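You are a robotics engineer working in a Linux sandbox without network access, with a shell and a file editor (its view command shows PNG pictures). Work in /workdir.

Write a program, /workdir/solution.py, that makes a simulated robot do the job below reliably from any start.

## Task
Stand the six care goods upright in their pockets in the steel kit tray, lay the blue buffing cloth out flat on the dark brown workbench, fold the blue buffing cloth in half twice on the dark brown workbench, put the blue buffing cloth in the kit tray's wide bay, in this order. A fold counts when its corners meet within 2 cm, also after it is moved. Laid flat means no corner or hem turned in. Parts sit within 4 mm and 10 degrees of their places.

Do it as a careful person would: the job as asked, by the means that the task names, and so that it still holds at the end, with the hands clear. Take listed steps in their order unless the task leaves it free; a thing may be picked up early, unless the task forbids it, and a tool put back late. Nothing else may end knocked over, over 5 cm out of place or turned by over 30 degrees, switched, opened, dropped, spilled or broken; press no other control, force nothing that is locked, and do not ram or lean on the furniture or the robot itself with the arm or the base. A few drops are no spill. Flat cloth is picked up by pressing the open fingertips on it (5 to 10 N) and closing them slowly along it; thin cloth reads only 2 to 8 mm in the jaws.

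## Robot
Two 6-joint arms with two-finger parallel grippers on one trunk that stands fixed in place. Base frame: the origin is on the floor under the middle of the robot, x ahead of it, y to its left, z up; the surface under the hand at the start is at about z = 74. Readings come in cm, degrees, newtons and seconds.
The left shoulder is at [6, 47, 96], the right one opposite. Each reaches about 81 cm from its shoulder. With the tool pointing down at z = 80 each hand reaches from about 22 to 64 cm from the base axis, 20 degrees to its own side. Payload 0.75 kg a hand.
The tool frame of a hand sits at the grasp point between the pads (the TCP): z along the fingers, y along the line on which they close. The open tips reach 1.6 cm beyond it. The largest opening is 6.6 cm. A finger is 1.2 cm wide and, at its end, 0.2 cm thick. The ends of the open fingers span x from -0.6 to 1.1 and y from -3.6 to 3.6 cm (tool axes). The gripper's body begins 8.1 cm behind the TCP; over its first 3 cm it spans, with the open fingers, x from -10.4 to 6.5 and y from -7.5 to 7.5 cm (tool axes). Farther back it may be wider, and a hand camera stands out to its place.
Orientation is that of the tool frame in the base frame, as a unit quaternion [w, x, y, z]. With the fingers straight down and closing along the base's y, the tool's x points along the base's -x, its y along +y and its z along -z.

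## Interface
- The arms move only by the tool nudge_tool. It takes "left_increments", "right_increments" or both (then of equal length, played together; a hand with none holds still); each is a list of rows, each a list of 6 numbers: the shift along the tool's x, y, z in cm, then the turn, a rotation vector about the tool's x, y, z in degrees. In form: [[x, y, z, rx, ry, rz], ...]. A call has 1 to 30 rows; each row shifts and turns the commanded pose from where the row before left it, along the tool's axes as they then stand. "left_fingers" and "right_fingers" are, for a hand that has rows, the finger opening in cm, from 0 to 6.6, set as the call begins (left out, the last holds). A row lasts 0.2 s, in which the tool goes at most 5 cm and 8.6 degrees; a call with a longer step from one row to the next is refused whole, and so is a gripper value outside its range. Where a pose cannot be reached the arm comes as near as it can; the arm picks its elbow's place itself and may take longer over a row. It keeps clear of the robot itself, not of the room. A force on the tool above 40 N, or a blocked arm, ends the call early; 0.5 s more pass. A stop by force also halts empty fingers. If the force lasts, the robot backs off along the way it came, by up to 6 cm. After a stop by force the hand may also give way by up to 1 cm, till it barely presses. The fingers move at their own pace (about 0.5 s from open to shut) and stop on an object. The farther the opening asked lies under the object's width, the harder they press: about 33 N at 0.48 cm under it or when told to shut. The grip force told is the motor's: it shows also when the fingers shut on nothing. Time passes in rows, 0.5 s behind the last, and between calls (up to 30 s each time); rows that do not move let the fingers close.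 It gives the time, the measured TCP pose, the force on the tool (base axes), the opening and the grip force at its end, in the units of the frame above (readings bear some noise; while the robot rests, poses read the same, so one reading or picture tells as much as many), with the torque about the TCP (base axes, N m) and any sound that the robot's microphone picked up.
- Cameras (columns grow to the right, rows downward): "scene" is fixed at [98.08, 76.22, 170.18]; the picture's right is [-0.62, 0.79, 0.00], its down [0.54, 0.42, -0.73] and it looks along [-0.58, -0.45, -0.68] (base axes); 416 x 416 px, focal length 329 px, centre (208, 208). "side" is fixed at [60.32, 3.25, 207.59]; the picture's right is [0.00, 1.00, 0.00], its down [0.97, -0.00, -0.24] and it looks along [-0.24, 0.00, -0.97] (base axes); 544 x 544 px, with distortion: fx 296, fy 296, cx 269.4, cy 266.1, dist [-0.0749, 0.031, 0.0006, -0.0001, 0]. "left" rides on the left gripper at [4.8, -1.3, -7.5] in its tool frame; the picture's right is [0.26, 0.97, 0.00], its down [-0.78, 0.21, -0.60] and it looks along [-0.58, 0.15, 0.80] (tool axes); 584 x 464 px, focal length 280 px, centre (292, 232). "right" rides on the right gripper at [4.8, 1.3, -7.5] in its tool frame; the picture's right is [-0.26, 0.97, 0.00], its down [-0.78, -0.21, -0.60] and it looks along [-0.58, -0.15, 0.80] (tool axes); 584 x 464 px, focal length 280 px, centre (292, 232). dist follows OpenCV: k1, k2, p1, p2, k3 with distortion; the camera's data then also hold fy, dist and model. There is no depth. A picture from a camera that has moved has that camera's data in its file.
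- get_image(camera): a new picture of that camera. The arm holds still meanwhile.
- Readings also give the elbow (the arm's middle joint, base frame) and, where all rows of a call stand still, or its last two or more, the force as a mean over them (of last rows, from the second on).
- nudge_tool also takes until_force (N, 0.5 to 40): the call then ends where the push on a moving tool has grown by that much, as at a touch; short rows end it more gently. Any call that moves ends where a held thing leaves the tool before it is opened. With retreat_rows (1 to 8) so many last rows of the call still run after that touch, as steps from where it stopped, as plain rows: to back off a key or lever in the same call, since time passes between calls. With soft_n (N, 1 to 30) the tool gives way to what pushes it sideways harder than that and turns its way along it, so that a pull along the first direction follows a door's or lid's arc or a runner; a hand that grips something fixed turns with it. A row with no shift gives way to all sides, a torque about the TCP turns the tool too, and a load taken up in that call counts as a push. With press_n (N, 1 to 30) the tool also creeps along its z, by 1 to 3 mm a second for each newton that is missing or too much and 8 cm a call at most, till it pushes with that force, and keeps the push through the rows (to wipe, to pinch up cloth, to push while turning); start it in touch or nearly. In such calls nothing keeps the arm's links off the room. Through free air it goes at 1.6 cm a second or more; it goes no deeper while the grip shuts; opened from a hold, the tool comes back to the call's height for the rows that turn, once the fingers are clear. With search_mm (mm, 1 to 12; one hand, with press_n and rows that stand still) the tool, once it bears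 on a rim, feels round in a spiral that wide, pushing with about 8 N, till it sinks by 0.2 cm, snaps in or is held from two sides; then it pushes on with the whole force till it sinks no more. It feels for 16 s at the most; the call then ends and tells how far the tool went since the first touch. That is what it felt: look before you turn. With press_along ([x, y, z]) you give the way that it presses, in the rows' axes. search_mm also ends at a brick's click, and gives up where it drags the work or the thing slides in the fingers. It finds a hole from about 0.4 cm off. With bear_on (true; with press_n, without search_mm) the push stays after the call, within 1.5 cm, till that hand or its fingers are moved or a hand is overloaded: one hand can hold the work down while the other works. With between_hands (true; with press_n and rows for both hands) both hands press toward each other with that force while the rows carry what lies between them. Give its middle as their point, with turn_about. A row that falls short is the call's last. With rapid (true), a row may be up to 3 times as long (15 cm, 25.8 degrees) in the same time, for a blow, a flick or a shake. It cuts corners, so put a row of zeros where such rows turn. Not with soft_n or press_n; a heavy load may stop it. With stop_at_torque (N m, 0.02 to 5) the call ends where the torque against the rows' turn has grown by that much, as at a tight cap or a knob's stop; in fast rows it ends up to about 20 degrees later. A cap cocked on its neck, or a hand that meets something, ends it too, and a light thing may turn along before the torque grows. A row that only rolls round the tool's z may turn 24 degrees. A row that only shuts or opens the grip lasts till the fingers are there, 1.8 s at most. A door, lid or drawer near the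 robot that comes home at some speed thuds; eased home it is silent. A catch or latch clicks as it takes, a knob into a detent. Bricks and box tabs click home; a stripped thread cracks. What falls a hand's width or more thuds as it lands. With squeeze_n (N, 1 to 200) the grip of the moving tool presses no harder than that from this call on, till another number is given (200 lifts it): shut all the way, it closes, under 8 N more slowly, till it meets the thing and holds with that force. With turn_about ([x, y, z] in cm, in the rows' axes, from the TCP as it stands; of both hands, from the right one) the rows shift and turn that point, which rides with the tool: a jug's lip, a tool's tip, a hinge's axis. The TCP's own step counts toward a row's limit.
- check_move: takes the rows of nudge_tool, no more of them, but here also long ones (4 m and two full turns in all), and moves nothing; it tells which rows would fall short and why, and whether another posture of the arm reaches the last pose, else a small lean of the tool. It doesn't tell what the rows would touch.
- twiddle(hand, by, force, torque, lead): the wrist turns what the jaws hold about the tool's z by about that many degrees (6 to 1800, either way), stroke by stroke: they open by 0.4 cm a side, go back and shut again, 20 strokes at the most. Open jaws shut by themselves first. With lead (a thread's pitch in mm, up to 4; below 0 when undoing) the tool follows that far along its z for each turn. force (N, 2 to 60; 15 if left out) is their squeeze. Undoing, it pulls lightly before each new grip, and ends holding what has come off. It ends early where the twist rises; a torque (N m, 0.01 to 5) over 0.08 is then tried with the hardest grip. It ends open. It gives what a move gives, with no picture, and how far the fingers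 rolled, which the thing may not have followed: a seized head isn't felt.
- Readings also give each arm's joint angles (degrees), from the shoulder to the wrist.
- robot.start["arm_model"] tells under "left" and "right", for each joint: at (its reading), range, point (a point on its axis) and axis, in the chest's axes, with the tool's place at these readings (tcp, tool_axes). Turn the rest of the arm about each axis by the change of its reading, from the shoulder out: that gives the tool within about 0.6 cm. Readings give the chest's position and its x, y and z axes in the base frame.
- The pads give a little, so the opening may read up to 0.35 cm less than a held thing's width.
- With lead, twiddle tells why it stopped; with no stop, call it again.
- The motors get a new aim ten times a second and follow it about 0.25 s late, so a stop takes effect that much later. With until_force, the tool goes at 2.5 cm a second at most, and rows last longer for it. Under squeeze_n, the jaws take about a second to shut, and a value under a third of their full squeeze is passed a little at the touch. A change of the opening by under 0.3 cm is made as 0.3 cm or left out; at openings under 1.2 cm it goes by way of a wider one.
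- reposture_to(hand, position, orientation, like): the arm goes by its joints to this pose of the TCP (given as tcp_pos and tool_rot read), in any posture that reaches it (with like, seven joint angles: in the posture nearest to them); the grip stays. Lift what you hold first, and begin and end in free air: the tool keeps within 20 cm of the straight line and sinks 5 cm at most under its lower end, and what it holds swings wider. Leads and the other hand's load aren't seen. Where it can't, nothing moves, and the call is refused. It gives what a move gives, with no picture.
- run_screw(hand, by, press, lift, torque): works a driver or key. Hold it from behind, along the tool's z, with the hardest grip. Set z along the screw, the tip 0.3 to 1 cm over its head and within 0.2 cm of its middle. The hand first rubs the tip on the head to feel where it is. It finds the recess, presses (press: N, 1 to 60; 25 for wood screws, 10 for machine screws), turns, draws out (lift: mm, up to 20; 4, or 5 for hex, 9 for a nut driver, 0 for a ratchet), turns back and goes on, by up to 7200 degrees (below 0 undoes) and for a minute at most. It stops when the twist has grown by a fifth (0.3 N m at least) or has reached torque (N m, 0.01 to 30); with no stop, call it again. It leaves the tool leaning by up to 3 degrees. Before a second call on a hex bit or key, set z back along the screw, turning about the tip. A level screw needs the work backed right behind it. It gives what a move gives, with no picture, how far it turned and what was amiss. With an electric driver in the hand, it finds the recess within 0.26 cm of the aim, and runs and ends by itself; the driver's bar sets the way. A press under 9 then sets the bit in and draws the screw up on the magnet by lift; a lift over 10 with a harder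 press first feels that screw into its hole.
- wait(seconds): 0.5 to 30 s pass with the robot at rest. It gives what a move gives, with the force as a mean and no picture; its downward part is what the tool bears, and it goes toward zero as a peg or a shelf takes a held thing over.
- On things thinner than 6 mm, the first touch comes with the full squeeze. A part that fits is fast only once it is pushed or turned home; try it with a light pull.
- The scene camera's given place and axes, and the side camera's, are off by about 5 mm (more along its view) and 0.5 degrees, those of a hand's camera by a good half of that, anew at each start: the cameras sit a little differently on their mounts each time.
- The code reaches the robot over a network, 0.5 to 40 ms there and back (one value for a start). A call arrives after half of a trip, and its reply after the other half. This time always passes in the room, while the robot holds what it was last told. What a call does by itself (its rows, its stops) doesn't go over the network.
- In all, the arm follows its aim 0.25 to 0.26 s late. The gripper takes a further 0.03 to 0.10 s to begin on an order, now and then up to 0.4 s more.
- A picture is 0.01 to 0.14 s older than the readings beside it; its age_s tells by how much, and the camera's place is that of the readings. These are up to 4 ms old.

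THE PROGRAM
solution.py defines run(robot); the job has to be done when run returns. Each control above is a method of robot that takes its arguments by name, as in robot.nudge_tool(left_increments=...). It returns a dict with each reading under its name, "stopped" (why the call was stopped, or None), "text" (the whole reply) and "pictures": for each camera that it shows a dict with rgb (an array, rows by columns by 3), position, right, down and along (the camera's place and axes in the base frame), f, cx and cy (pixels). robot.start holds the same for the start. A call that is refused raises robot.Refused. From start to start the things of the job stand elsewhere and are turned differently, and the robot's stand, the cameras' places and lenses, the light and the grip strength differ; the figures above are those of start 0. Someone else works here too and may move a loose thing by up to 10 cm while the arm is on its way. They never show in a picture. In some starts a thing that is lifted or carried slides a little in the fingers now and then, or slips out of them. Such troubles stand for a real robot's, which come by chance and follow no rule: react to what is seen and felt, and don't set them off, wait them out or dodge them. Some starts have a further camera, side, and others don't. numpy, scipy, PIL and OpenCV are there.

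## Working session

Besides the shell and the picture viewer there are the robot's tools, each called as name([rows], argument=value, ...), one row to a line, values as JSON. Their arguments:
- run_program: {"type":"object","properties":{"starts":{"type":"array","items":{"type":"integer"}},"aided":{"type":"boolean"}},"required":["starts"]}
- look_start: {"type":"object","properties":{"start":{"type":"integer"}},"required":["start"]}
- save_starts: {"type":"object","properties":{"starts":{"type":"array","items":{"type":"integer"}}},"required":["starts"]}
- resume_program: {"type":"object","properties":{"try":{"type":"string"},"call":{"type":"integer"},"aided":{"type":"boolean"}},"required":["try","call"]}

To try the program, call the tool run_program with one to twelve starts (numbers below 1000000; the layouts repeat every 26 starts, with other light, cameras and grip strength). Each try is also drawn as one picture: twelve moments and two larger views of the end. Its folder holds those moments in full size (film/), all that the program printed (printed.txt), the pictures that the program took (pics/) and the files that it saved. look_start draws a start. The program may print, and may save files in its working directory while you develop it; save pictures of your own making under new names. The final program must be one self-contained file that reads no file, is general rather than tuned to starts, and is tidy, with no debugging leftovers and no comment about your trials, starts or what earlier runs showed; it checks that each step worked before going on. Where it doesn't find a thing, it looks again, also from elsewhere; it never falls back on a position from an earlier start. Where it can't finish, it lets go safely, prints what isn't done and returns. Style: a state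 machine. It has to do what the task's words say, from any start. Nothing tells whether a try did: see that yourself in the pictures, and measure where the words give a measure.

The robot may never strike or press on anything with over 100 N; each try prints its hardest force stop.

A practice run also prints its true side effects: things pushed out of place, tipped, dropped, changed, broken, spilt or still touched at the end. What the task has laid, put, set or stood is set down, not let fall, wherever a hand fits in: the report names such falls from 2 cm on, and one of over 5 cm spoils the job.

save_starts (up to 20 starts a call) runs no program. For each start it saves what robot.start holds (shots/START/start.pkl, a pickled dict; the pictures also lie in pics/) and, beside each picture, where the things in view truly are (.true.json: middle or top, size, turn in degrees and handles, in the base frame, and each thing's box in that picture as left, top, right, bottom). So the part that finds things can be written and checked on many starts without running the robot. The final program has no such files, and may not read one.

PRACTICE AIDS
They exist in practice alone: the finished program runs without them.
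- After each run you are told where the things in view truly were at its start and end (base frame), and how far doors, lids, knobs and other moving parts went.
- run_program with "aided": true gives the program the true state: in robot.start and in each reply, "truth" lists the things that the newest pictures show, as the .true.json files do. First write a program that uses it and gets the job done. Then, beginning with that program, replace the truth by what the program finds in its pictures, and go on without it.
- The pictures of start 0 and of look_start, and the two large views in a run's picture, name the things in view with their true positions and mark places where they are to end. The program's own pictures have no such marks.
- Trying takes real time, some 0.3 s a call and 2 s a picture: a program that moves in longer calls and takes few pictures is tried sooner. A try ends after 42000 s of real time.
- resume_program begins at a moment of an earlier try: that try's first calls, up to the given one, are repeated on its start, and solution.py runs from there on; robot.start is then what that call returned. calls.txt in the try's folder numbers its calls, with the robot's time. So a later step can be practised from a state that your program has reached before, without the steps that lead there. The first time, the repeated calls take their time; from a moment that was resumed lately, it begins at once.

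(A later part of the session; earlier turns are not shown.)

```bash
cd /workdir && ls && wc -l src/*.py exp/*.py && cat mk.sh && cat exp/e8.py
```

```text
an.py
bak
ck
exp
fit1.pkl
fit1.py
fit2.pkl
fit2.py
fit3.py
fit4.py
lay.py
mk.sh
mkstate.py
mont.py
off.py
pdiag.py
pics
plan_test.py
runs
shots
show.sh
sidecrop.py
sm.sh
solution.py
src
start0
t.py
t1.py
t2.py
two.py
v
variants.txt
z.py
   181 src/a_base.py
   192 src/b_cam.py
   367 src/c_arm.py
   289 src/d_tray.py
    36 src/dev.py
    86 src/dev2.py
   224 src/e_goods.py
   315 src/f_plan.py
   219 src/g_hold.py
   382 src/h_job.py
    19 exp/c1.py
    10 exp/c2.py
    25 exp/c3.py
    50 exp/c4.py
    24 exp/c5.py
    84 exp/c6.py
    60 exp/c7.py
    38 exp/c8.py
    62 exp/c9.py
   178 exp/cx.py
    25 exp/d1.py
    55 exp/d2.py
    45 exp/d3.py
    18 exp/d4.py
    34 exp/d5.py
    51 exp/d6.py
    33 exp/d7.py
    23 exp/d8.py
    26 exp/d9.py
    31 exp/e2.py
    29 exp/e3.py
    34 exp/e4.py
    22 exp/e5.py
    49 exp/e6.py
    36 exp/e7.py
    35 exp/e8.py
     1 exp/g1.py
    20 exp/k1.py
  3408 total
#!/bin/bash
cat "$@" > solution.py; python3 -c "import ast;ast.parse(open('solution.py').read())"
np.set_printoptions(legacy='1.25')
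BASE='/workdir/runs/035_start1/ck_349.pkl'; CALL=349
class Carry3(Carry):
    """stations: first tip xyz, share of the final turn"""
    def poses(s,st):
        f=st[3]/100
        return [reaching(h.arm,st[:3]+h.offset,turn(f*h.flip)@turn(min(1,3*f)*h.side)@about_z(f*h.yaw)@turn(min(1,3*f)*turn_of(h.upright@h.R.T))@h.R) for h in s.holds]
    stages=Carry2.stages
def experiment(job):
    x=X(job); L,R=x.L,x.R; b=x.b; w=job.world; w.to_cloth=distance_chart(w.bare&False); H=Hands(b); k=variant()
    c=x.cloth('half')+vec(0,0.3,0); B,A=on_bench((c[0]+c[3])/2),on_bench((c[1]+c[2])/2); t=unit(B-A); n=np.cross(t,UP); S=A+19*n; d=unit(-t-n); D=k.get('D',1.6); A=A+vec(0,0.2,0)
    hs=[(c+(f!=k.get('f',f))*99,h) for f in (0,180) for ti in (0,15,25) for h in [Hold2(L,A-D*d,heading(d)+f,None,ti,6.6,5)] for c in [h.cost(w)] if c<1e9]
    js=[(c+abs(wrap(2*y))/40,h) for y in range(0,360,15) for ti in (0,15,25) for h in [Hold2(R,S-1.5*n+2.5*t,heading(t)+y,None,ti,4.0,6)] for c in [h.cost(w)] if c<1e9]
    pairs=sorted([(a+g+max(4-ap,0),i,m,h,j) for i,(a,h) in enumerate(hs) for m,(g,j) in enumerate(js) for ap in [arms_apart({L:h.joints,R:j.joints})] if ap>2])
    half=14.6; G=A-D*d; back=k.get('back',3.0)
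    for cost,_,_,h,j in pairs:
        h.offset=vec(0,0,0); j.offset=j.point-h.point-k.get('slack',0.3)*n
        h.yaw,j.yaw=k.get('yaw',0),0; h.flip=j.flip=-k.get('flip',0)*np.cross(t,UP); h.side=k.get('side',20)*np.cross(n,UP); j.side=-k.get('side',20)*np.cross(n,UP)
        C=Carry3([h,j]); st=[vec(*(G+5*UP+t),15),vec(*(G+back*t+half*UP),40)]
        end=[vec(*(G+(back+8)*t+11*UP),70),vec(*(G+(back+16)*t+1.5*UP),100)]
        if C.passable(w,st+end): break
    else:
        P('none passable',len(pairs)); return
    P('plan',round(cost,1),h.lean,j.lean,round(wrap(heading(-j.upright[:,0])-heading(t))),h.joints.round(),j.joints.round())
    if OFF: return
    H.approach(C.holds); take2(b,h,(0.0,)); b.look(L); take2(b,j,(0,))
    H.carry(C,st); c=x.cloth('up',('side','scene'))+vec(0,0.3,0); b.look(L); b.look(R)
    B=on_bench((c[0]+c[3])/2); goal=B-k.get('short',0.5)*t+k.get('inw',1.0)*n; start=C.station[:3]; low=k.get('low',1.5); bulge=k.get('bulge',0.7); way=[]
    for f in np.linspace(0,1,7)[1:]:
        a=f*(1-bulge)+bulge*np.sin(f*np.pi/2); z=(1-f)*(1-bulge)+bulge*np.cos(f*np.pi/2)
        way.append(vec(*(start+a*(goal-start))[:2],BENCH+low+z*(start[2]-BENCH-low),40+60*f))
    H.carry(C,way,1.8); b.settle(C.arms,0.3,2); P('  tips',tip(L).round(1),'goal',goal.round(1)); result(x,'down'); b.picture('scene'); b.look(L)
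    b.send({a:[[0.0]*6] for a in C.arms},3.5); result(x,'open'); b.look(L)
    b.move_both({a:[a.tool_at(a.goal).shifted(-3*a.tool.R[:,2]),a.tool_at(a.goal).shifted(-6*a.tool.R[:,2]+5*UP)] for a in C.arms},1.5,free=False)
    c=result(x,'two'); P('ALONG',((c-goal)@t).round(1),'ACROSS',((c-goal)@n).round(1)); b.park(L); overview(x,R,goal-7*t+9*n,(26,30,34)); keep(job,'quarter')
```

```bash
cd /workdir && cat src/g_hold.py && cat exp/cx.py && cat exp/d6.py && cat exp/d3.py
```

```text
# ---------------------------------------------------------------- holding and laying the cloth

FINGERTIP = vec(0.35, 0, TIP)
JOINT_SOFTNESS = vec(0.16, 0.16, 0.19, 0.5, 0.5, 0.5)
LEANS = np.arange(0.0, 72.0)
SPREAD = 4.0


def flat(point):
    return vec(point[0], point[1], 0.0)


def on_bench(point):
    return vec(point[0], point[1], BENCH)


def tips_at(point, R):
    return Pose(point - R @ FINGERTIP, R)


def lean_needed(arm, point, R, axis, reach):
    """The least turn of the tool about `axis` through its tips that brings the wrist within `reach`."""
    back = R @ (arm.model.wrist - FINGERTIP)
    along, angles = axis * (axis @ back), np.radians(LEANS)[:, None]
    wrists = point + along + (back - along) * np.cos(angles) + np.cross(axis, back) * np.sin(angles)
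    wrists = arm.base_fault(arm.errors).local(wrists)
    bent = arm.model.posture(wrists)[:, 1] - arm.errors[1] < arm.model.limits[1, 1] - 2.5
    easy = bent & (np.linalg.norm(wrists - arm.shoulder, axis=1) < reach)
    return LEANS[easy.argmax() if easy.any() else -1]


def reaching(arm, point, R):
    """The tool with its tips at the point and axes R, leaning away from its shoulder as far as it has to."""
    axis = np.cross(unit(flat(point - arm.shoulder)), UP)
    return tips_at(point, turn(lean_needed(arm, point, R, axis, 57.0) * axis) @ R)


def slant(arm, points, outward=None):
    """Roughly the sine of the lean with which a hand reaches points on the bench, or scoops edges that face `outward`."""
    reach = points[..., :2] - arm.shoulder[:2]
    if outward is None:
        return np.maximum(np.linalg.norm(reach, axis=-1) - 55, 0) / 21.6
    across, along = reach @ outward[:2], np.abs(reach @ np.cross(UP, outward)[:2])
    across = np.abs(np.clip(0, across + 1.0, across + 4.5))
    return np.maximum(along - np.sqrt(np.maximum(55.0 ** 2 - across ** 2, 0)), 0) / 21.6 + np.maximum(across - 52, 0) / 6


@functools.lru_cache(maxsize=None)
def gripper_tree():
    return spatial.cKDTree(gripper_cloud(SPREAD))


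def arms_apart(joints):
    """The gap between the arms at the given joint angles."""
    if len(joints) < 2:
        return np.inf
    tools = [arm.tool_at(q) for arm, q in joints.items()]
    limbs = [np.linspace(tool.apply(arm.model.wrist), arm.model.chain(q + arm.errors[:6])[1][2], 7)
             for tool, (arm, q) in zip(tools, joints.items())]
    hands = gripper_tree().query(tools[0].local(tools[1].apply(gripper_cloud(SPREAD))))[0].min()
    forearms = [gripper_tree().query(tool.local(limb))[0].min() - 5.5 for tool, limb in zip(tools, limbs[::-1])]
    return min(hands, *forearms, spatial.distance.cdist(*limbs).min() - 11)


class Hold:
    """How one hand takes the cloth at a point on the bench, its fingers closing along `outward`.

    Level fingers pinch up the top layer. With a `roll` the outer finger stands lower, on the bare bench,
    and scoops all the layers of an edge in. That finger `lands`, begins to `shut` and `ends` so far outward."""

    def __init__(self, arm, point, outward, askew, roll, facing, tilt=0.0):
        self.level = pointing_down(heading(outward) + facing)
        outward = about_z(askew) @ outward
        self.arm, self.point, self.outward, self.askew, self.scoops = arm, on_bench(point), outward, askew, roll > 0
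        self.lands, self.shuts, self.ends = (1.0 + abs(askew) / 60, -1.0, -2.5) if roll else (SPREAD / 2, SPREAD / 2, 0.0)
        self.force = 4 if roll else 8
        self.upright = turn(roll * np.cross(UP, outward)) @ pointing_down(heading(outward) + facing)
        ahead = direction(heading(outward) + facing)
        axis = np.cross(ahead * np.sign(ahead @ (self.point - arm.shoulder)), UP)
        middles = (self.lands - SPREAD / 2, self.shuts - SPREAD / 2 - 1.5 * self.scoops)
        self.lean = max(tilt, *(lean_needed(arm, self.point + at * outward, self.upright, axis, 58.0) for at in middles))
        self.R = turn(self.lean * axis) @ self.upright
        self.joints = arm.joints_for(self.tool(self.lands), np.zeros(6)) if self.lean < 46 else None

    @property
    def grip(self):
        return self.point + self.ends * self.outward

    def tool(self, at, opening=SPREAD):
        """The tool's pose with the outer fingertip on the bench, so far outward of the point."""
        outer = vec(0, np.sign(self.R[:, 1] @ self.outward) * opening / 2, 0)
        edge = vec(0.5 * np.sign(-self.R[2, 0]) * min(1.0, abs(self.R[2, 0]) / 0.15), 0, 0)
        tool = Pose(self.point + at * self.outward - self.R @ (FINGERTIP + outer + edge), self.R)
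        return tool.shifted(0.2 * UP)

    def reached(self):
        """How far outward of the point the outer finger is."""
        return (self.arm.tool.p - self.tool(0, self.arm.opening).p) @ self.outward

    def pressing(self, at, opening=SPREAD):
        """Joints at which the fingertips bear down, a scoop under way also pushing on against its friction."""
        q = self.arm.joints_for(self.tool(at, opening), self.joints)
        q = self.joints if q is None else q
        push = UP + (self.scoops and at < self.lands) * self.outward
        return q - 0.46 * self.force * JOINT_SOFTNESS * (push @ self.arm.model.jacobian(q)[1][:3])

    def way_in(self):
        """The tool on its own side of the cloth, and then above the point."""
        above = self.tool(self.lands).shifted(5 * UP)
        return above.shifted(6 * UP + 9 * unit(flat(self.arm.shoulder - self.point))), above

    def cost(self, world):
        """How awkward this hold is; infinite where the hand does not reach or fit."""
        if self.joints is None or abs(self.joints[5]) > 165:
            return np.inf
        tools = (self.tool(self.lands), self.tool(self.ends, 0), *self.way_in())
        if any(self.arm.joints_for(tool, self.joints) is None for tool in tools[1:]):
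            return np.inf
        gap = min(world.gaps(tool.apply(gripper_cloud(SPREAD)))[1:].min() for tool in tools)
        floor = tools[0].apply(GRIPPER[-8:])[:, 2].min() - BENCH
        if min(gap, floor - 1) < 0.6:
            return np.inf
        return (self.lean / 20) ** 2 + (self.askew / 25) ** 2 + max(3 - gap, 0) + max(abs(self.joints[5]) - 90, 0) / 60


class Carry:
    """One or two hands that carry the cloth together, to stations: their middle's x, y and z, their turn and their span."""

    def __init__(self, holds):
        self.holds, self.arms = holds, [hold.arm for hold in holds]
        self.middle = np.mean([hold.point for hold in holds], axis=0)
        self.span = norm(holds[0].point - holds[-1].point)
        self.station = None

    def tips(self, station):
        return [station[:3] + about_z(station[3]) @ unit(hold.point - self.middle) * station[4] / 2 for hold in self.holds]

    def poses(self, station):
        return [reaching(hold.arm, tip, about_z(station[3]) @ hold.level) for hold, tip in zip(self.holds, self.tips(station))]

    def stages(self, stations, step):
        """The tools' poses on the way through the stations."""
        fine = [stations[0] if self.station is None else self.station]
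        for end in stations:
            change = np.abs(end - fine[-1])
            fine += list(np.linspace(fine[-1], end, int(max(norm(change[:3]), change[3] / 3, change[4] / 2) / step) + 2)[1:])
        return [self.poses(station) for station in fine[1:]]

    def passable(self, world, stations):
        joints = {hold.arm: hold.joints if self.station is None else hold.arm.goal for hold in self.holds}
        for stage in self.stages(stations, 6.0):
            for arm, pose in zip(self.arms, stage):
                q = arm.joints_for(pose, joints[arm])
                if q is None or np.abs(q - joints[arm]).max() > 100 or q[4] < 11 or abs(q[5]) > 172:
                    P('   no joints', arm.side, pose.p, q)
                    return False
                if world.gaps(pose.apply(gripper_cloud(3.0))).min() < 0.3:
                    P('   no room', arm.side, pose.p, world.gaps(pose.apply(gripper_cloud(3.0)))[:6])
                    return False
                joints[arm] = q
            if arms_apart(joints) < 1.5:
                P('   not apart', pose.p)
                return False
        return True


class Hands:
    """What the hands do with the cloth."""

    def __init__(self, body):
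        self.body = body

    def approach(self, holds):
        """Bring the open hands above their points, each from its own side."""
        body = self.body
        for arm in body.arms:
            if all(hold.arm is not arm for hold in holds):
                body.park(arm)
        for hold in sorted(holds, key=lambda hold: norm(hold.arm.tool.p - hold.point)):
            body.rise(hold.arm, 82)
            body.travel(hold.arm, hold.arm.joints_for(hold.way_in()[0], hold.joints), 86, OPEN)
        body.move_both({hold.arm: hold.way_in()[1:] for hold in holds}, 2.5)

    def take(self, hold):
        """Set the fingers down, gather the cloth between them and lift it a little."""
        body, arm = self.body, hold.arm
        body.move(arm, [hold.tool(hold.lands).shifted(UP)], 2.0, SPREAD)
        body.settle([arm], 0.25)
        body.follow({arm: np.linspace(arm.goal, hold.pressing(hold.lands), 5)[1:]}, free=False)
        P('  pressed', arm.side, (arm.tool.p - hold.tool(hold.lands).p).round(1).tolist(), arm.force[2])
        aim = hold.lands
        for _ in range(3 * hold.scoops):
            lacking = min(hold.reached() - hold.shuts, aim + 4)
            if lacking > 0.4:
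                way = np.linspace(aim, aim - lacking, int(lacking / 0.4) + 2)[1:]
                body.follow({arm: [hold.pressing(at) for at in way]}, free=False)
                aim -= lacking
        for shares in [(0.25, 0.5, 0.75, 1)] if hold.scoops else [(0.25,), (0.5,), (0.75, 1)]:
            joints = [hold.pressing(aim + share * (hold.ends - hold.shuts), SPREAD * (1 - share)) for share in shares]
            body.follow({arm: joints}, SPREAD * (1 - shares[-1]), free=False)
        P('  shut', arm.side, round(hold.reached(), 1), arm.opening, arm.grip)
        body.move(arm, [hold.tool(hold.ends, 0).shifted(2 * UP)], 1.0, 0.0, free=False)
        P('  lifted', arm.side, arm.opening, arm.grip)

    def carry(self, carry, stations, step=2.5):
        self.body.move_both(dict(zip(carry.arms, zip(*carry.stages(stations, 4.0)))), step, free=False)
        carry.station = stations[-1]

    def let_go(self, carry, opening=3.0):
        """Open the fingers and draw them up and away."""
        body = self.body
        body.send({arm: [[0.0] * 6] for arm in carry.arms}, opening)
        paths = {}
        for hold, tip in zip(carry.holds, carry.tips(carry.station)):
            tool, away = hold.arm.tool_at(hold.arm.goal), unit(tip - carry.station[:3])
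            paths[hold.arm] = [tool.shifted(3 * UP + away), tool.shifted(11 * UP + 2 * away + 5 * unit(flat(hold.arm.shoulder - tip)))]
        body.move_both(paths, 1.5, free=False)
# cloth experiment helpers (truth guided)
FINGERTIP = vec(0.35, 0, TIP)
def tip_pose(point, R): return Pose(point - R @ FINGERTIP, R)
def tip(arm): return arm.tool.apply(FINGERTIP)
def gtip(arm): return arm.tool_at(arm.goal).apply(FINGERTIP)
def holding(arm, point, yaw, least=0):
    out = heading(point - arm.shoulder)
    for lean in np.arange(least, 80, 1.0):
        pose = tip_pose(point, pointing_down(yaw, lean, out))
        reach = pose.apply(arm.model.wrist) - arm.shoulder
        if norm(reach) < 54: break
    return pose
def softness(arm):
    J=arm.model.jacobian(arm.goal)[1][2]
    return float((J**2*vec(0.16,0.16,0.19,0.5,0.5,0.5)).sum()*0.573)
class X:
    def __init__(s,job):
        s.job=job; s.b=job.body; s.L,s.R=job.left,job.right; s.yaw={}
        s.b.picture('side'); t=true('steel kit tray')[0]
        s.T=Pose(job.world.tray.p-vec(*t['centre'][:2],0),np.eye(3)); P('gauge',s.T.p)
    def cloth(s,tag='',cams=('side',)):
        for c in cams: s.b.picture(c)
        t=true('blue')[0]; c=s.T.apply(np.array(t['own_corners']))
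        P(tag,'open',t['lies_open'],'top',t['top_z'],c.round(1).tolist(),'sides',[round(norm(c[i]-c[i-1]),1) for i in (1,2,3,0)],'diag',round(norm(c[0]-c[2]),1),round(norm(c[1]-c[3]),1))
        s.t=t; return c
    def pinch_pose(s,arm,point,closing,free=0,quiet=False):
        best=None
        for d in sorted(range(-free,free+1,10),key=abs):
            for side in (90,-90):
                yaw=closing+d+side; out=heading(point-arm.shoulder)
                for lean in range(0,50,4):
                    lean*=np.sign(np.cos(np.radians(yaw-out)))
                    pose=tip_pose(point,pointing_down(yaw,lean)); q=arm.joints_for(pose,np.zeros(6))
                    if q is not None and q[2]>28 and q[1]<67 and arm.joints_for(pose.shifted(8*UP),q) is not None:
                        cost=abs(lean)+abs(d)/2+abs(wrap(yaw-out))/10
                        if best is None or cost<best[0]: best=(cost,pose,q,yaw,lean)
                        break
        s.yaw[arm]=best[3]
        if not quiet: P('  pinch pose',arm.side,point,'yaw',round(best[3]),'lean',best[4])
        return best[1:3]
    def pinch(s,what,opening=3.5,force=8.0,squeeze=60,look=True):
        """what: {arm:(point,closing,free)}"""
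        b=s.b; poses={}
        for arm,(point,closing,free) in what.items():
            pose,q=s.pinch_pose(arm,vec(*point[:2],BENCH),closing,free); poses[arm]=pose
            b.rise(arm,80); b.travel(arm,arm.joints_for(pose.shifted(8*UP),q),81,opening)
        b.move_both({a:[p.shifted(1.5*UP)] for a,p in poses.items()},2.0)
        b.settle(list(poses),0.3)
        soft={a:softness(a) for a in poses}; depth={a:force*soft[a]-0.2 for a in poses}
        b.move_both({a:[p.shifted(-depth[a]*UP)] for a,p in poses.items()},0.5,free=False)
        for k in range(2):
            if all(abs(a.force[2]-force)<3 for a in poses): break
            P('  adjust',[(a.side,a.force[2],round(soft[a],3),tip(a)[2].round(2)) for a in poses])
            for a in poses: depth[a]+=(force-a.force[2])*soft[a]*0.8*(abs(a.force[2]-force)>2)
            b.move_both({a:[p.shifted(-depth[a]*UP)] for a,p in poses.items()},0.5,free=False)
        for a in poses:
            P('  pressed',a.side,tip(a),a.force)
            if look: b.look(a)
        b.send({a:[[0.0]*6] for a in poses},0.0,squeeze_n=squeeze)
        for a in poses: P('  shut',a.side,tip(a),a.force,a.opening,a.grip)
        b.move_both({a:[p.shifted(2.5*UP)] for a,p in poses.items()},0.8,free=False)
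        for a in poses:
            P('  lifted',a.side,tip(a),a.force,a.opening,a.grip)
            if look: b.look(a)
    def go(s,paths,step=3.0,yaws=None,least=0,free=False):
        """paths: {arm:[tip points]}"""
        poses={}
        n=None
        for arm,pts in paths.items():
            pts=[gtip(arm)]+[np.array(p,float) for p in pts]; y0=s.yaw[arm]; y1=(yaws or {}).get(arm,y0); y1=y0+wrap(y1-y0)
            fine=[a+(b-a)*t for a,b in zip(pts,pts[1:]) for t in ((0.34,0.67,1) if len(pts)<5 else (1,))]
            poses[arm]=[holding(arm,p,y0+(y1-y0)*(i+1)/len(fine),least) for i,p in enumerate(fine)]; s.yaw[arm]=y1
        s.b.move_both(poses,step,free=free)
        P('  at',*[(a.side,tip(a).round(1).tolist(),(tip(a)-gtip(a)).round(1).tolist(),a.force.tolist(),a.opening,a.grip) for a in paths])
    def drop(s,arms,opening=3.0,up=8):
        s.b.fingers(arms,opening)
        s.b.move_both({a:[a.tool_at(a.goal).shifted(up*UP)] for a in arms},2.0,free=False)
    def overview(s,arm,point,d=(34,38,42,46)):
        s.b.rise(arm); s.b.travel(arm,next(arm.viewpoints(vec(*point[:2],BENCH),d)),fingers=OPEN); return s.b.look(arm)
def trial(x,what,opening=4.0,force=8.0,squeeze=60,roll=0.0,steps=None,look=False,tag=''):
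    b=x.b; poses={}
    for arm,(point,closing) in what.items():
        pose,q=x.pinch_pose(arm,vec(*point[:2],BENCH),closing,0,quiet=True)
        poses[arm]=tip_pose(vec(*point[:2],BENCH),pose.R@turn((roll,0,0)))
        if norm(arm.tool.p-pose.p)>14 or norm(turn_of(arm.tool.R@pose.R.T))>40: b.travel(arm,arm.joints_for(pose.shifted(5*UP),q),78,opening)
    b.move_both({a:[p.shifted(3*UP),p.shifted(1.0*UP)] for a,p in poses.items()},2.5,fingers=opening)
    b.move_both({a:[p.shifted(-(force*softness(a)*0.8-0.2)*UP)] for a,p in poses.items()},0.5,free=False)
    info={a:'F %.0f z %.2f roll %.1f M %.2f'%(a.force[2],tip(a)[2],np.degrees(a.tool.R[2,1]),np.array(SPY[0].last[a.side+'_moment'])@a.tool.R[:,0]) for a in poses}
    if look:
        for a in poses: b.look(a)
    t0=SPY[0].clock
    try:
        for o in steps or [0.0]: b.send({a:[[0.0]*6] for a in poses},o,squeeze_n=squeeze)
    except Slip as e: P('slip in closing',str(e)[:60])
    for a in poses: info[a]+=' shut %.2f/%.0f in %.1fs'%(a.opening,a.grip,SPY[0].clock-t0)
    try: b.move_both({a:[p.shifted(2.5*UP)] for a,p in poses.items()},1.0,free=False)
    except Slip as e: P('slip',str(e)[:40])
    for a in poses:
        n=b.look(a).n if look else 0
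        P('TRIAL',tag,'o',opening,a.side,info[a],'lifted %.2f/%.0f'%(a.opening,a.grip),n)
    try: b.move_both({a:[p.shifted(0.8*UP)] for a,p in poses.items()},1.5,free=False)
    except Slip as e: P('slip',str(e)[:40])
    b.send({a:[[0.0]*6] for a in poses},opening)
    b.move_both({a:[p.shifted(3*UP)] for a,p in poses.items()},2.5,free=False)
def main(robot):
    job,state=revive(); experiment(job)
def drag_lay(x,yc,w,far,near,h,step=2.0):
    L,R=x.L,x.R
    x.go({L:[(far,yc+w/2,74+h+3)],R:[(far,yc-w/2,74+h+3)]}); x.b.wait(1.0)
    path=[(far+(near-far)*t,75.2+(h+1.8)*(1-t)) for t in np.linspace(0,1,8)[1:]]
    e=[0]*(len(path)-2)+[0.4,0.8]
    x.go({L:[(a,yc+w/2-k,z) for (a,z),k in zip(path,e)],R:[(a,yc-w/2+k,z) for (a,z),k in zip(path,e)]},step)
def sides(c):
    far=sorted(sorted(c,key=lambda p:-p[0])[:2],key=lambda p:-p[1]); near=sorted(sorted(c,key=lambda p:p[0])[:2],key=lambda p:-p[1])
    v=unit((far[0]-far[1])*vec(1,1,0)); return far,near,np.cross(v,UP),v
def stretch(x,yc,w,z=106,xx=45):
    L,R=x.L,x.R
    for k in range(8):
        x.go({L:[(xx,yc+w/2,z)],R:[(xx,yc-w/2,z)]})
        lag=w-(tip(L)[1]-tip(R)[1])
        if lag>0.7: return w-lag
        w+=1.5
    return w
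def arc(a,b,height,end=75.4,n=9):
    return [vec(*(a[:2]+(b[:2]-a[:2])*t),a[2]+(end-a[2])*t+height*np.sin(np.pi*t)**0.8) for t in np.linspace(0,1,n+1)[1:-1]]+[vec(*b[:2],end)]
def watch_drop(x,arms,opening=3.0):
    x.b.fingers(arms,opening)
    for up in (0,2,3,4):
        if up: x.b.move_both({a:[a.tool_at(a.goal).shifted(up*UP)] for a in arms},1.5,free=False)
        for a in arms: x.b.look(a)
        x.cloth('drop+%d'%up)
def first(x):
    L,R=x.L,x.R
    c=x.cloth('start'); m=x.T.apply(x.t['centre'])
    inside=lambda i,d=1.6: c[i]+d*unit((m-c[i])*vec(1,1,0))
    x.pinch({L:(inside(3),heading(m-c[3])+90,40),R:(inside(1),heading(m-c[1])+90,40)},look=False)
    x.go({L:[gtip(L)+12*UP,(42,10,102)],R:[gtip(R)+12*UP,(42,-20,102)]},yaws={L:-90,R:90})
def variant():
    L=open('/workdir/variants.txt').read().strip().split('\n'); open('/workdir/variants.txt','w').write('\n'.join(L[1:]+L[:1])); P('VARIANT',L[0]); return eval('dict(%s)'%L[0])
def press(x,poses,opening,force=7):
    b=x.b
    for arm,pose in poses.items():
        if norm(arm.tool.p-pose.p)>14 or norm(turn_of(arm.tool.R@pose.R.T))>40:
            b.rise(arm,80); b.travel(arm,arm.joints_for(pose.shifted(6*UP),np.zeros(6)),79,opening)
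    b.move_both({a:[p.shifted(3*UP),p.shifted(1.0*UP)] for a,p in poses.items()},2.5,fingers=opening)
    b.settle(list(poses),0.25)
    b.move_both({a:[p.shifted(-(force*softness(a)*0.8-0.2)*UP)] for a,p in poses.items()},0.5,free=False)
    P('  pressed',*[(a.side,tip(a).round(1).tolist(),a.force.tolist()) for a in poses])
def gather(x,shifts,opening,steps=(0.0,),**o):
    """close while shifting"""
    b=x.b; start={a:a.tool_at(a.goal) for a in shifts}; before=opening
    for s in steps:
        t0=SPY[0].clock; n=max(1,int(round((before-s)/0.8)))
        j={a:a.line([start[a].shifted(sh*(1-s/opening))],1,n) for a,sh in shifts.items()}
        try: b.send({a:a.rows_along(p) for a,p in j.items()},s,**o)
        except Slip as e: P('slip',str(e)[:60])
        P('  closing',s,'%.1fs'%(SPY[0].clock-t0),*[(a.side,a.opening,a.grip,a.force.tolist()) for a in shifts]); before=s
def state_of(x,arms,tag):
    P('  '+tag,*[(a.side,tip(a).round(1).tolist(),a.force.tolist(),a.opening,a.grip) for a in arms])
def cloth_likeness(view):
    tint=view.tint-view.bench_tint.astype(np.float32); blueness=tint[...,1]-tint[...,0]
    return np.clip(np.minimum((blueness+0.3*tint[...,2]-0.42)/0.3,(blueness-0.12)/0.1)+0.5,0,1)
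def see_corner(view,guess,out,z=BENCH+0.1,r=5):
    ch=Chart(guess[:2]-r,guess[:2]+r,0.08); px=view.project(ch.points(z))
    m=cv2.morphologyEx(((sample(cloth_likeness(view),px)>0.5)&view.shows(px)).astype(np.uint8),cv2.MORPH_OPEN,np.ones((3,3),np.uint8))
    n,lab,st,_=cv2.connectedComponentsWithStats(m); pts=ch.xy[lab==1+st[1:,4].argmax()]
    return vec(*pts[(pts@out[:2]).argmax()],BENCH)
def peek(x,what,back=4.5,up=5,z=BENCH+0.1):
    """what {arm:(corner,outward,yaw)}"""
    b=x.b; res={}; poses={}
    for a,(c,out,yaw) in what.items():
        for lean in range(0,50,4):
            pose=tip_pose(vec(*c[:2],BENCH+up)+back*direction(yaw)*(1-lean/60),pointing_down(yaw,lean,heading(c-a.shoulder))); q=a.joints_for(pose,np.zeros(6))
            if q is not None and q[2]>24: break
        b.rise(a,79); b.travel(a,q,78,OPEN)
    for a,(c,out,yaw) in what.items():
        res[a]=see_corner(b.look(a),c,out,z); P('  corner',a.side,res[a],'vs truth',res[a]-c)
    return res
class Hold2(Hold):
    def __init__(s,arm,point,yaw,level,tilt=0,spread=4.0,force=8,travel=0.0,toward=None,top=0.0):
        s.arm,s.point,s.spread,s.force,s.travel,s.level,s.askew=arm,on_bench(point)+top*UP,spread,force,travel,level,0
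        s.upright=pointing_down(yaw); ahead=direction(yaw); s.outward=toward if toward is not None else ahead
        axis=np.cross(ahead*np.sign(ahead@(s.point-arm.shoulder)),UP)
        s.lean=max(tilt,lean_needed(arm,s.point,s.upright,axis,58.0)); s.R=turn(s.lean*axis)@s.upright
        s.lands=s.ends=0; s.joints=arm.joints_for(s.tool(0),np.zeros(6))
    def tool(s,at=0,opening=0):
        edge=vec(0.5*np.sign(-s.R[2,0])*min(1.0,abs(s.R[2,0])/0.15),0,0)
        return Pose(s.point+at*s.outward-s.R@(FINGERTIP+edge)+0.2*UP,s.R)
    def pressing(s,at=0):
        q=s.arm.joints_for(s.tool(at),s.joints); return q-0.46*s.force*JOINT_SOFTNESS*(UP@s.arm.model.jacobian(q)[1][:3])
def take2(b,h,steps):
    arm=h.arm; b.move(arm,[h.tool().shifted(0.9*UP)],2.0,h.spread); b.settle([arm],0.2)
    b.follow({arm:list(np.linspace(arm.goal,h.pressing(),5)[1:])},free=False); P('  pressed',arm.side,(arm.tool.p-h.tool().p).round(1).tolist(),arm.force[2]); b.look(arm); before=h.spread
    for s in steps:
        b.follow({arm:[h.pressing(h.travel*(1-v/h.spread)) for v in np.linspace(before,s,max(2,int(before-s)+1))[1:]]},s,free=False); before=s
    P('  shut',(arm.tool.p-h.tool().p).round(1).tolist(),arm.opening,arm.grip)
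    b.move(arm,[h.tool(h.travel).shifted(2*UP)],1.0,0.0,free=False); P('  lifted',arm.opening,arm.grip)
def holds(w,L,R,A,S,t,n,D):
    d=unit(-t-n); lv=lambda sg,f:turn(17*np.cross(sg*n,UP))@pointing_down(heading(-t)+f)
    hs=[(c,h) for f in (0,180) for ti in (0,15,25) for h in [Hold2(L,A-D*d,heading(d)+f,lv(1,-90),ti,6.6,5)] for c in [h.cost(w)] if c<1e9]
    js=[(c,h) for y in range(0,360,20) for ti in (0,15,25) for h in [Hold2(R,S-2*n+2.2*t,heading(t)+y,lv(-1,-90),ti)] for c in [h.cost(w)] if c<1e9]
    return sorted([(a+g+max(4-ap,0),i,k,h,j) for i,(a,h) in enumerate(hs) for k,(g,j) in enumerate(js) for ap in [arms_apart({L:h.joints,R:j.joints})] if ap>2])
def experiment(job):
    x=X(job); L,R=x.L,x.R; b=x.b; w=job.world; w.to_cloth=distance_chart(w.bare&False); H=Hands(b); k=variant()
    for a in (L,R): b.rise(a,82)
    b.send({a:[[0.0]*6] for a in (L,R)},OPEN,squeeze_n=200)
    c=x.cloth('half')+vec(0,0.3,0); B,A=on_bench((c[0]+c[3])/2),on_bench((c[1]+c[2])/2); t=unit(B-A); n=np.cross(t,UP); S=A+19*n; D=k.get('D',1.6)
    A=A+vec(0,0.2,0)
    for cost,_,_,h,j in holds(w,L,R,A,S,t,n,D):
        h.across,h.depth,j.across,j.depth=-1.2,1.2,-17+k.get('slack',0.5),2.2
        C=Carry2([h,j]); C.psi=heading(t); length=29.2; half=length/2
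        E=vec(*k.get('E',(29,6)),0); psi=k.get('psi',0); nn=direction(psi); low,back,brush,bulge=[k.get(*a) for a in (('low',1.2),('back',0.0),('brush',2.0),('bulge',0.5))]
        at=lambda d,z:vec(*(E+d*nn)[:2],BENCH+z,psi,90)
        st=[vec(*(A+t)[:2],BENCH+7,C.psi,45),vec(*(A+8*t)[:2],BENCH+length*0.7,C.psi,70),at(2,length+2.5),at(-2,length+2.5),at(1.5+brush,length-1.5),at(half+2+brush,half-1)]
        ok=C.passable(w,st); P('passable',ok,round(cost,1),h.lean,j.lean,h.joints.round(),j.joints.round())
        if ok: break
    if OFF: return
    n=nn; H.approach(C.holds)
    take2(b,h,(0.0,)); b.look(L); take2(b,j,(3,2,0))
    H.carry(C,st[:4]); b.wait(1.0); x.cloth('hang',('side','scene')); P('lag',norm(np.subtract(*C.tips(C.station)))-norm(tip(L)-tip(R)),L.opening,R.opening)
    H.carry(C,st[4:],2.0); c=x.cloth('half way',('side','scene'))+vec(0,0.3,0); b.look(L); b.look(R)
    E2=(c[0]+c[3])/2; far=(C.station[:3]-E2)@n; top=C.station[2]-BENCH; way=[]; side=(C.station[:3]-E2)@direction(psi+90); P('far',far,'side',side)
    for f in np.linspace(0,1,7)[1:]:
        d=(1-f)*(1-bulge)+bulge*(1-np.sin(f*np.pi/2)); z=(1-f)*(1-bulge)+bulge*np.cos(f*np.pi/2)
        way.append(vec(*(E2+(back+d*(far-back))*n+side*(1-f)*direction(psi+90))[:2],BENCH+low+z*(top-low),psi,90*(1-f)))
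    H.carry(C,way,1.6); b.settle(C.arms,0.3,2); P('  tips',*[tip(a).round(1).tolist() for a in C.arms]); result(x,'down'); b.look(L)
    C.station=C.station+vec(*(-9.5*direction(psi+90)),0,0); h.across+=9.5; j.across+=9.5
    H.let_go(C,3.0); c=result(x,'two'); b.park(R); overview(x,L,C.station[:3]+n*half/2,(26,30,34)); keep(job,'quarter')
OFF=False
np.set_printoptions(legacy='1.25')
BASE='/workdir/runs/035_start1/ck_349.pkl'; CALL=349
def result(x,tag):
    c=x.cloth(tag); P('RESULT',tag,np.sort([norm(c[i]-c[j]) for i in range(4) for j in range(i)]).round(1)); return c
def overview(x,arm,p,d=(26,30)):
    for q in itertools.islice(arm.viewpoints(on_bench(p),d),0,1):
        x.b.travel(arm,q,fingers=OPEN); x.b.look(arm)
class Carry2(Carry):
    """stations: origin xyz, heading of the lay, pitch; holds have .across .depth"""
    def tips(s,st):
        n=direction(st[3]); t=direction(st[3]+90); down=np.cos(np.radians(st[4]))*n-np.sin(np.radians(st[4]))*UP
        return [st[:3]+h.across*t+h.depth*down for h in s.holds]
    def poses(s,st):
        return [reaching(h.arm,tip,about_z(st[3]-s.psi)@h.level) for h,tip in zip(s.holds,s.tips(st))]
    def stages(self, stations, step):
        fine = [stations[0] if self.station is None else self.station]
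        for end in stations:
            change = np.abs(end - fine[-1])
            fine += list(np.linspace(fine[-1], end, int(max(norm(change[:3]), change[3] / 3) / step) + 2)[1:])
        return [self.poses(station) for station in fine[1:]]
def experiment(job):
    x=X(job); L,R=x.L,x.R; b=x.b; w=job.world; w.to_cloth=distance_chart(w.bare&False); H=Hands(b); k=variant()
    for a in (L,R): b.rise(a,82)
    b.send({a:[[0.0]*6] for a in (L,R)},4.0,squeeze_n=200)
    c=x.cloth('half')+vec(0,0.3,0); B,A=on_bench((c[0]+c[3])/2),on_bench((c[1]+c[2])/2); t=unit(B-A); n=np.cross(t,UP); S=A+19*n
    h=Hold(L,A+2*n,-t,0,k.get('roll',10),-90,15); j=Hold(R,S-2*n+2.2*t,-t,35,0,-90,25)
    for q,sg in ((h,1),(j,-1)): q.level=turn(17*np.cross(sg*n,UP))@q.level
    h.across,h.depth,j.across,j.depth=-2,0.4,-17+k.get('slack',0.3),2.2
    C=Carry2([h,j]); C.psi=heading(t); length=29.2; half=length/2
    E=vec(*k.get('E',(29,6)),0); psi=k.get('psi',0); n=direction(psi); low,back,brush,bulge=[k.get(*a) for a in (('low',1.2),('back',0.3),('brush',2.0),('bulge',0.5))]
    at=lambda d,z:vec(*(E+d*n)[:2],BENCH+z,psi,90)
    st=[vec(*(A+t)[:2],BENCH+7,C.psi,45),vec(*(A+8*t)[:2],BENCH+length*0.7,C.psi,70),at(2,length+2.5),at(-2,length+2.5),at(1.5+brush,length-1.5),at(half+2+brush,half-1)]
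    ok=C.passable(w,st); P('passable',ok,h.cost(w),j.cost(w),arms_apart({L:h.joints,R:j.joints}))
    if not ok: return
    H.approach(C.holds)
    for q in C.holds: H.take(q); b.look(q.arm)
    H.carry(C,st[:4]); b.wait(1.0); x.cloth('hang',('side','scene')); P('lag',norm(np.subtract(*C.tips(C.station)))-norm(tip(L)-tip(R)),L.opening,R.opening); b.look(L); b.look(R)
    H.carry(C,st[4:],2.0); c=x.cloth('half way',('side','scene'))+vec(0,0.3,0); b.look(L); b.look(R)
    E2=(c[0]+c[3])/2; far=(C.station[:3]-E2)@n; top=C.station[2]-BENCH; way=[]; side=(C.station[:3]-E2)@direction(psi+90); P('far',far,'side',side)
    for f in np.linspace(0,1,7)[1:]:
        d=(1-f)*(1-bulge)+bulge*(1-np.sin(f*np.pi/2)); z=(1-f)*(1-bulge)+bulge*np.cos(f*np.pi/2)
        way.append(vec(*(E2+(back+d*(far-back))*n+side*(1-f)*direction(psi+90))[:2],BENCH+low+z*(top-low),psi,90*(1-f)))
    H.carry(C,way,1.6); b.settle(C.arms,0.3,2); P('  tips',*[(tip(a)-gtip(a)).round(1).tolist() for a in C.arms]); result(x,'down'); b.look(L); b.look(R)
    C.station=C.station+vec(*(-9.5*direction(psi+90)),0,0); h.across+=9.5; j.across+=9.5
    H.let_go(C,2.0); c=result(x,'two'); b.park(R); overview(x,L,C.station[:3]+n*half/2,(26,30,34)); keep(job,'quarter')
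```

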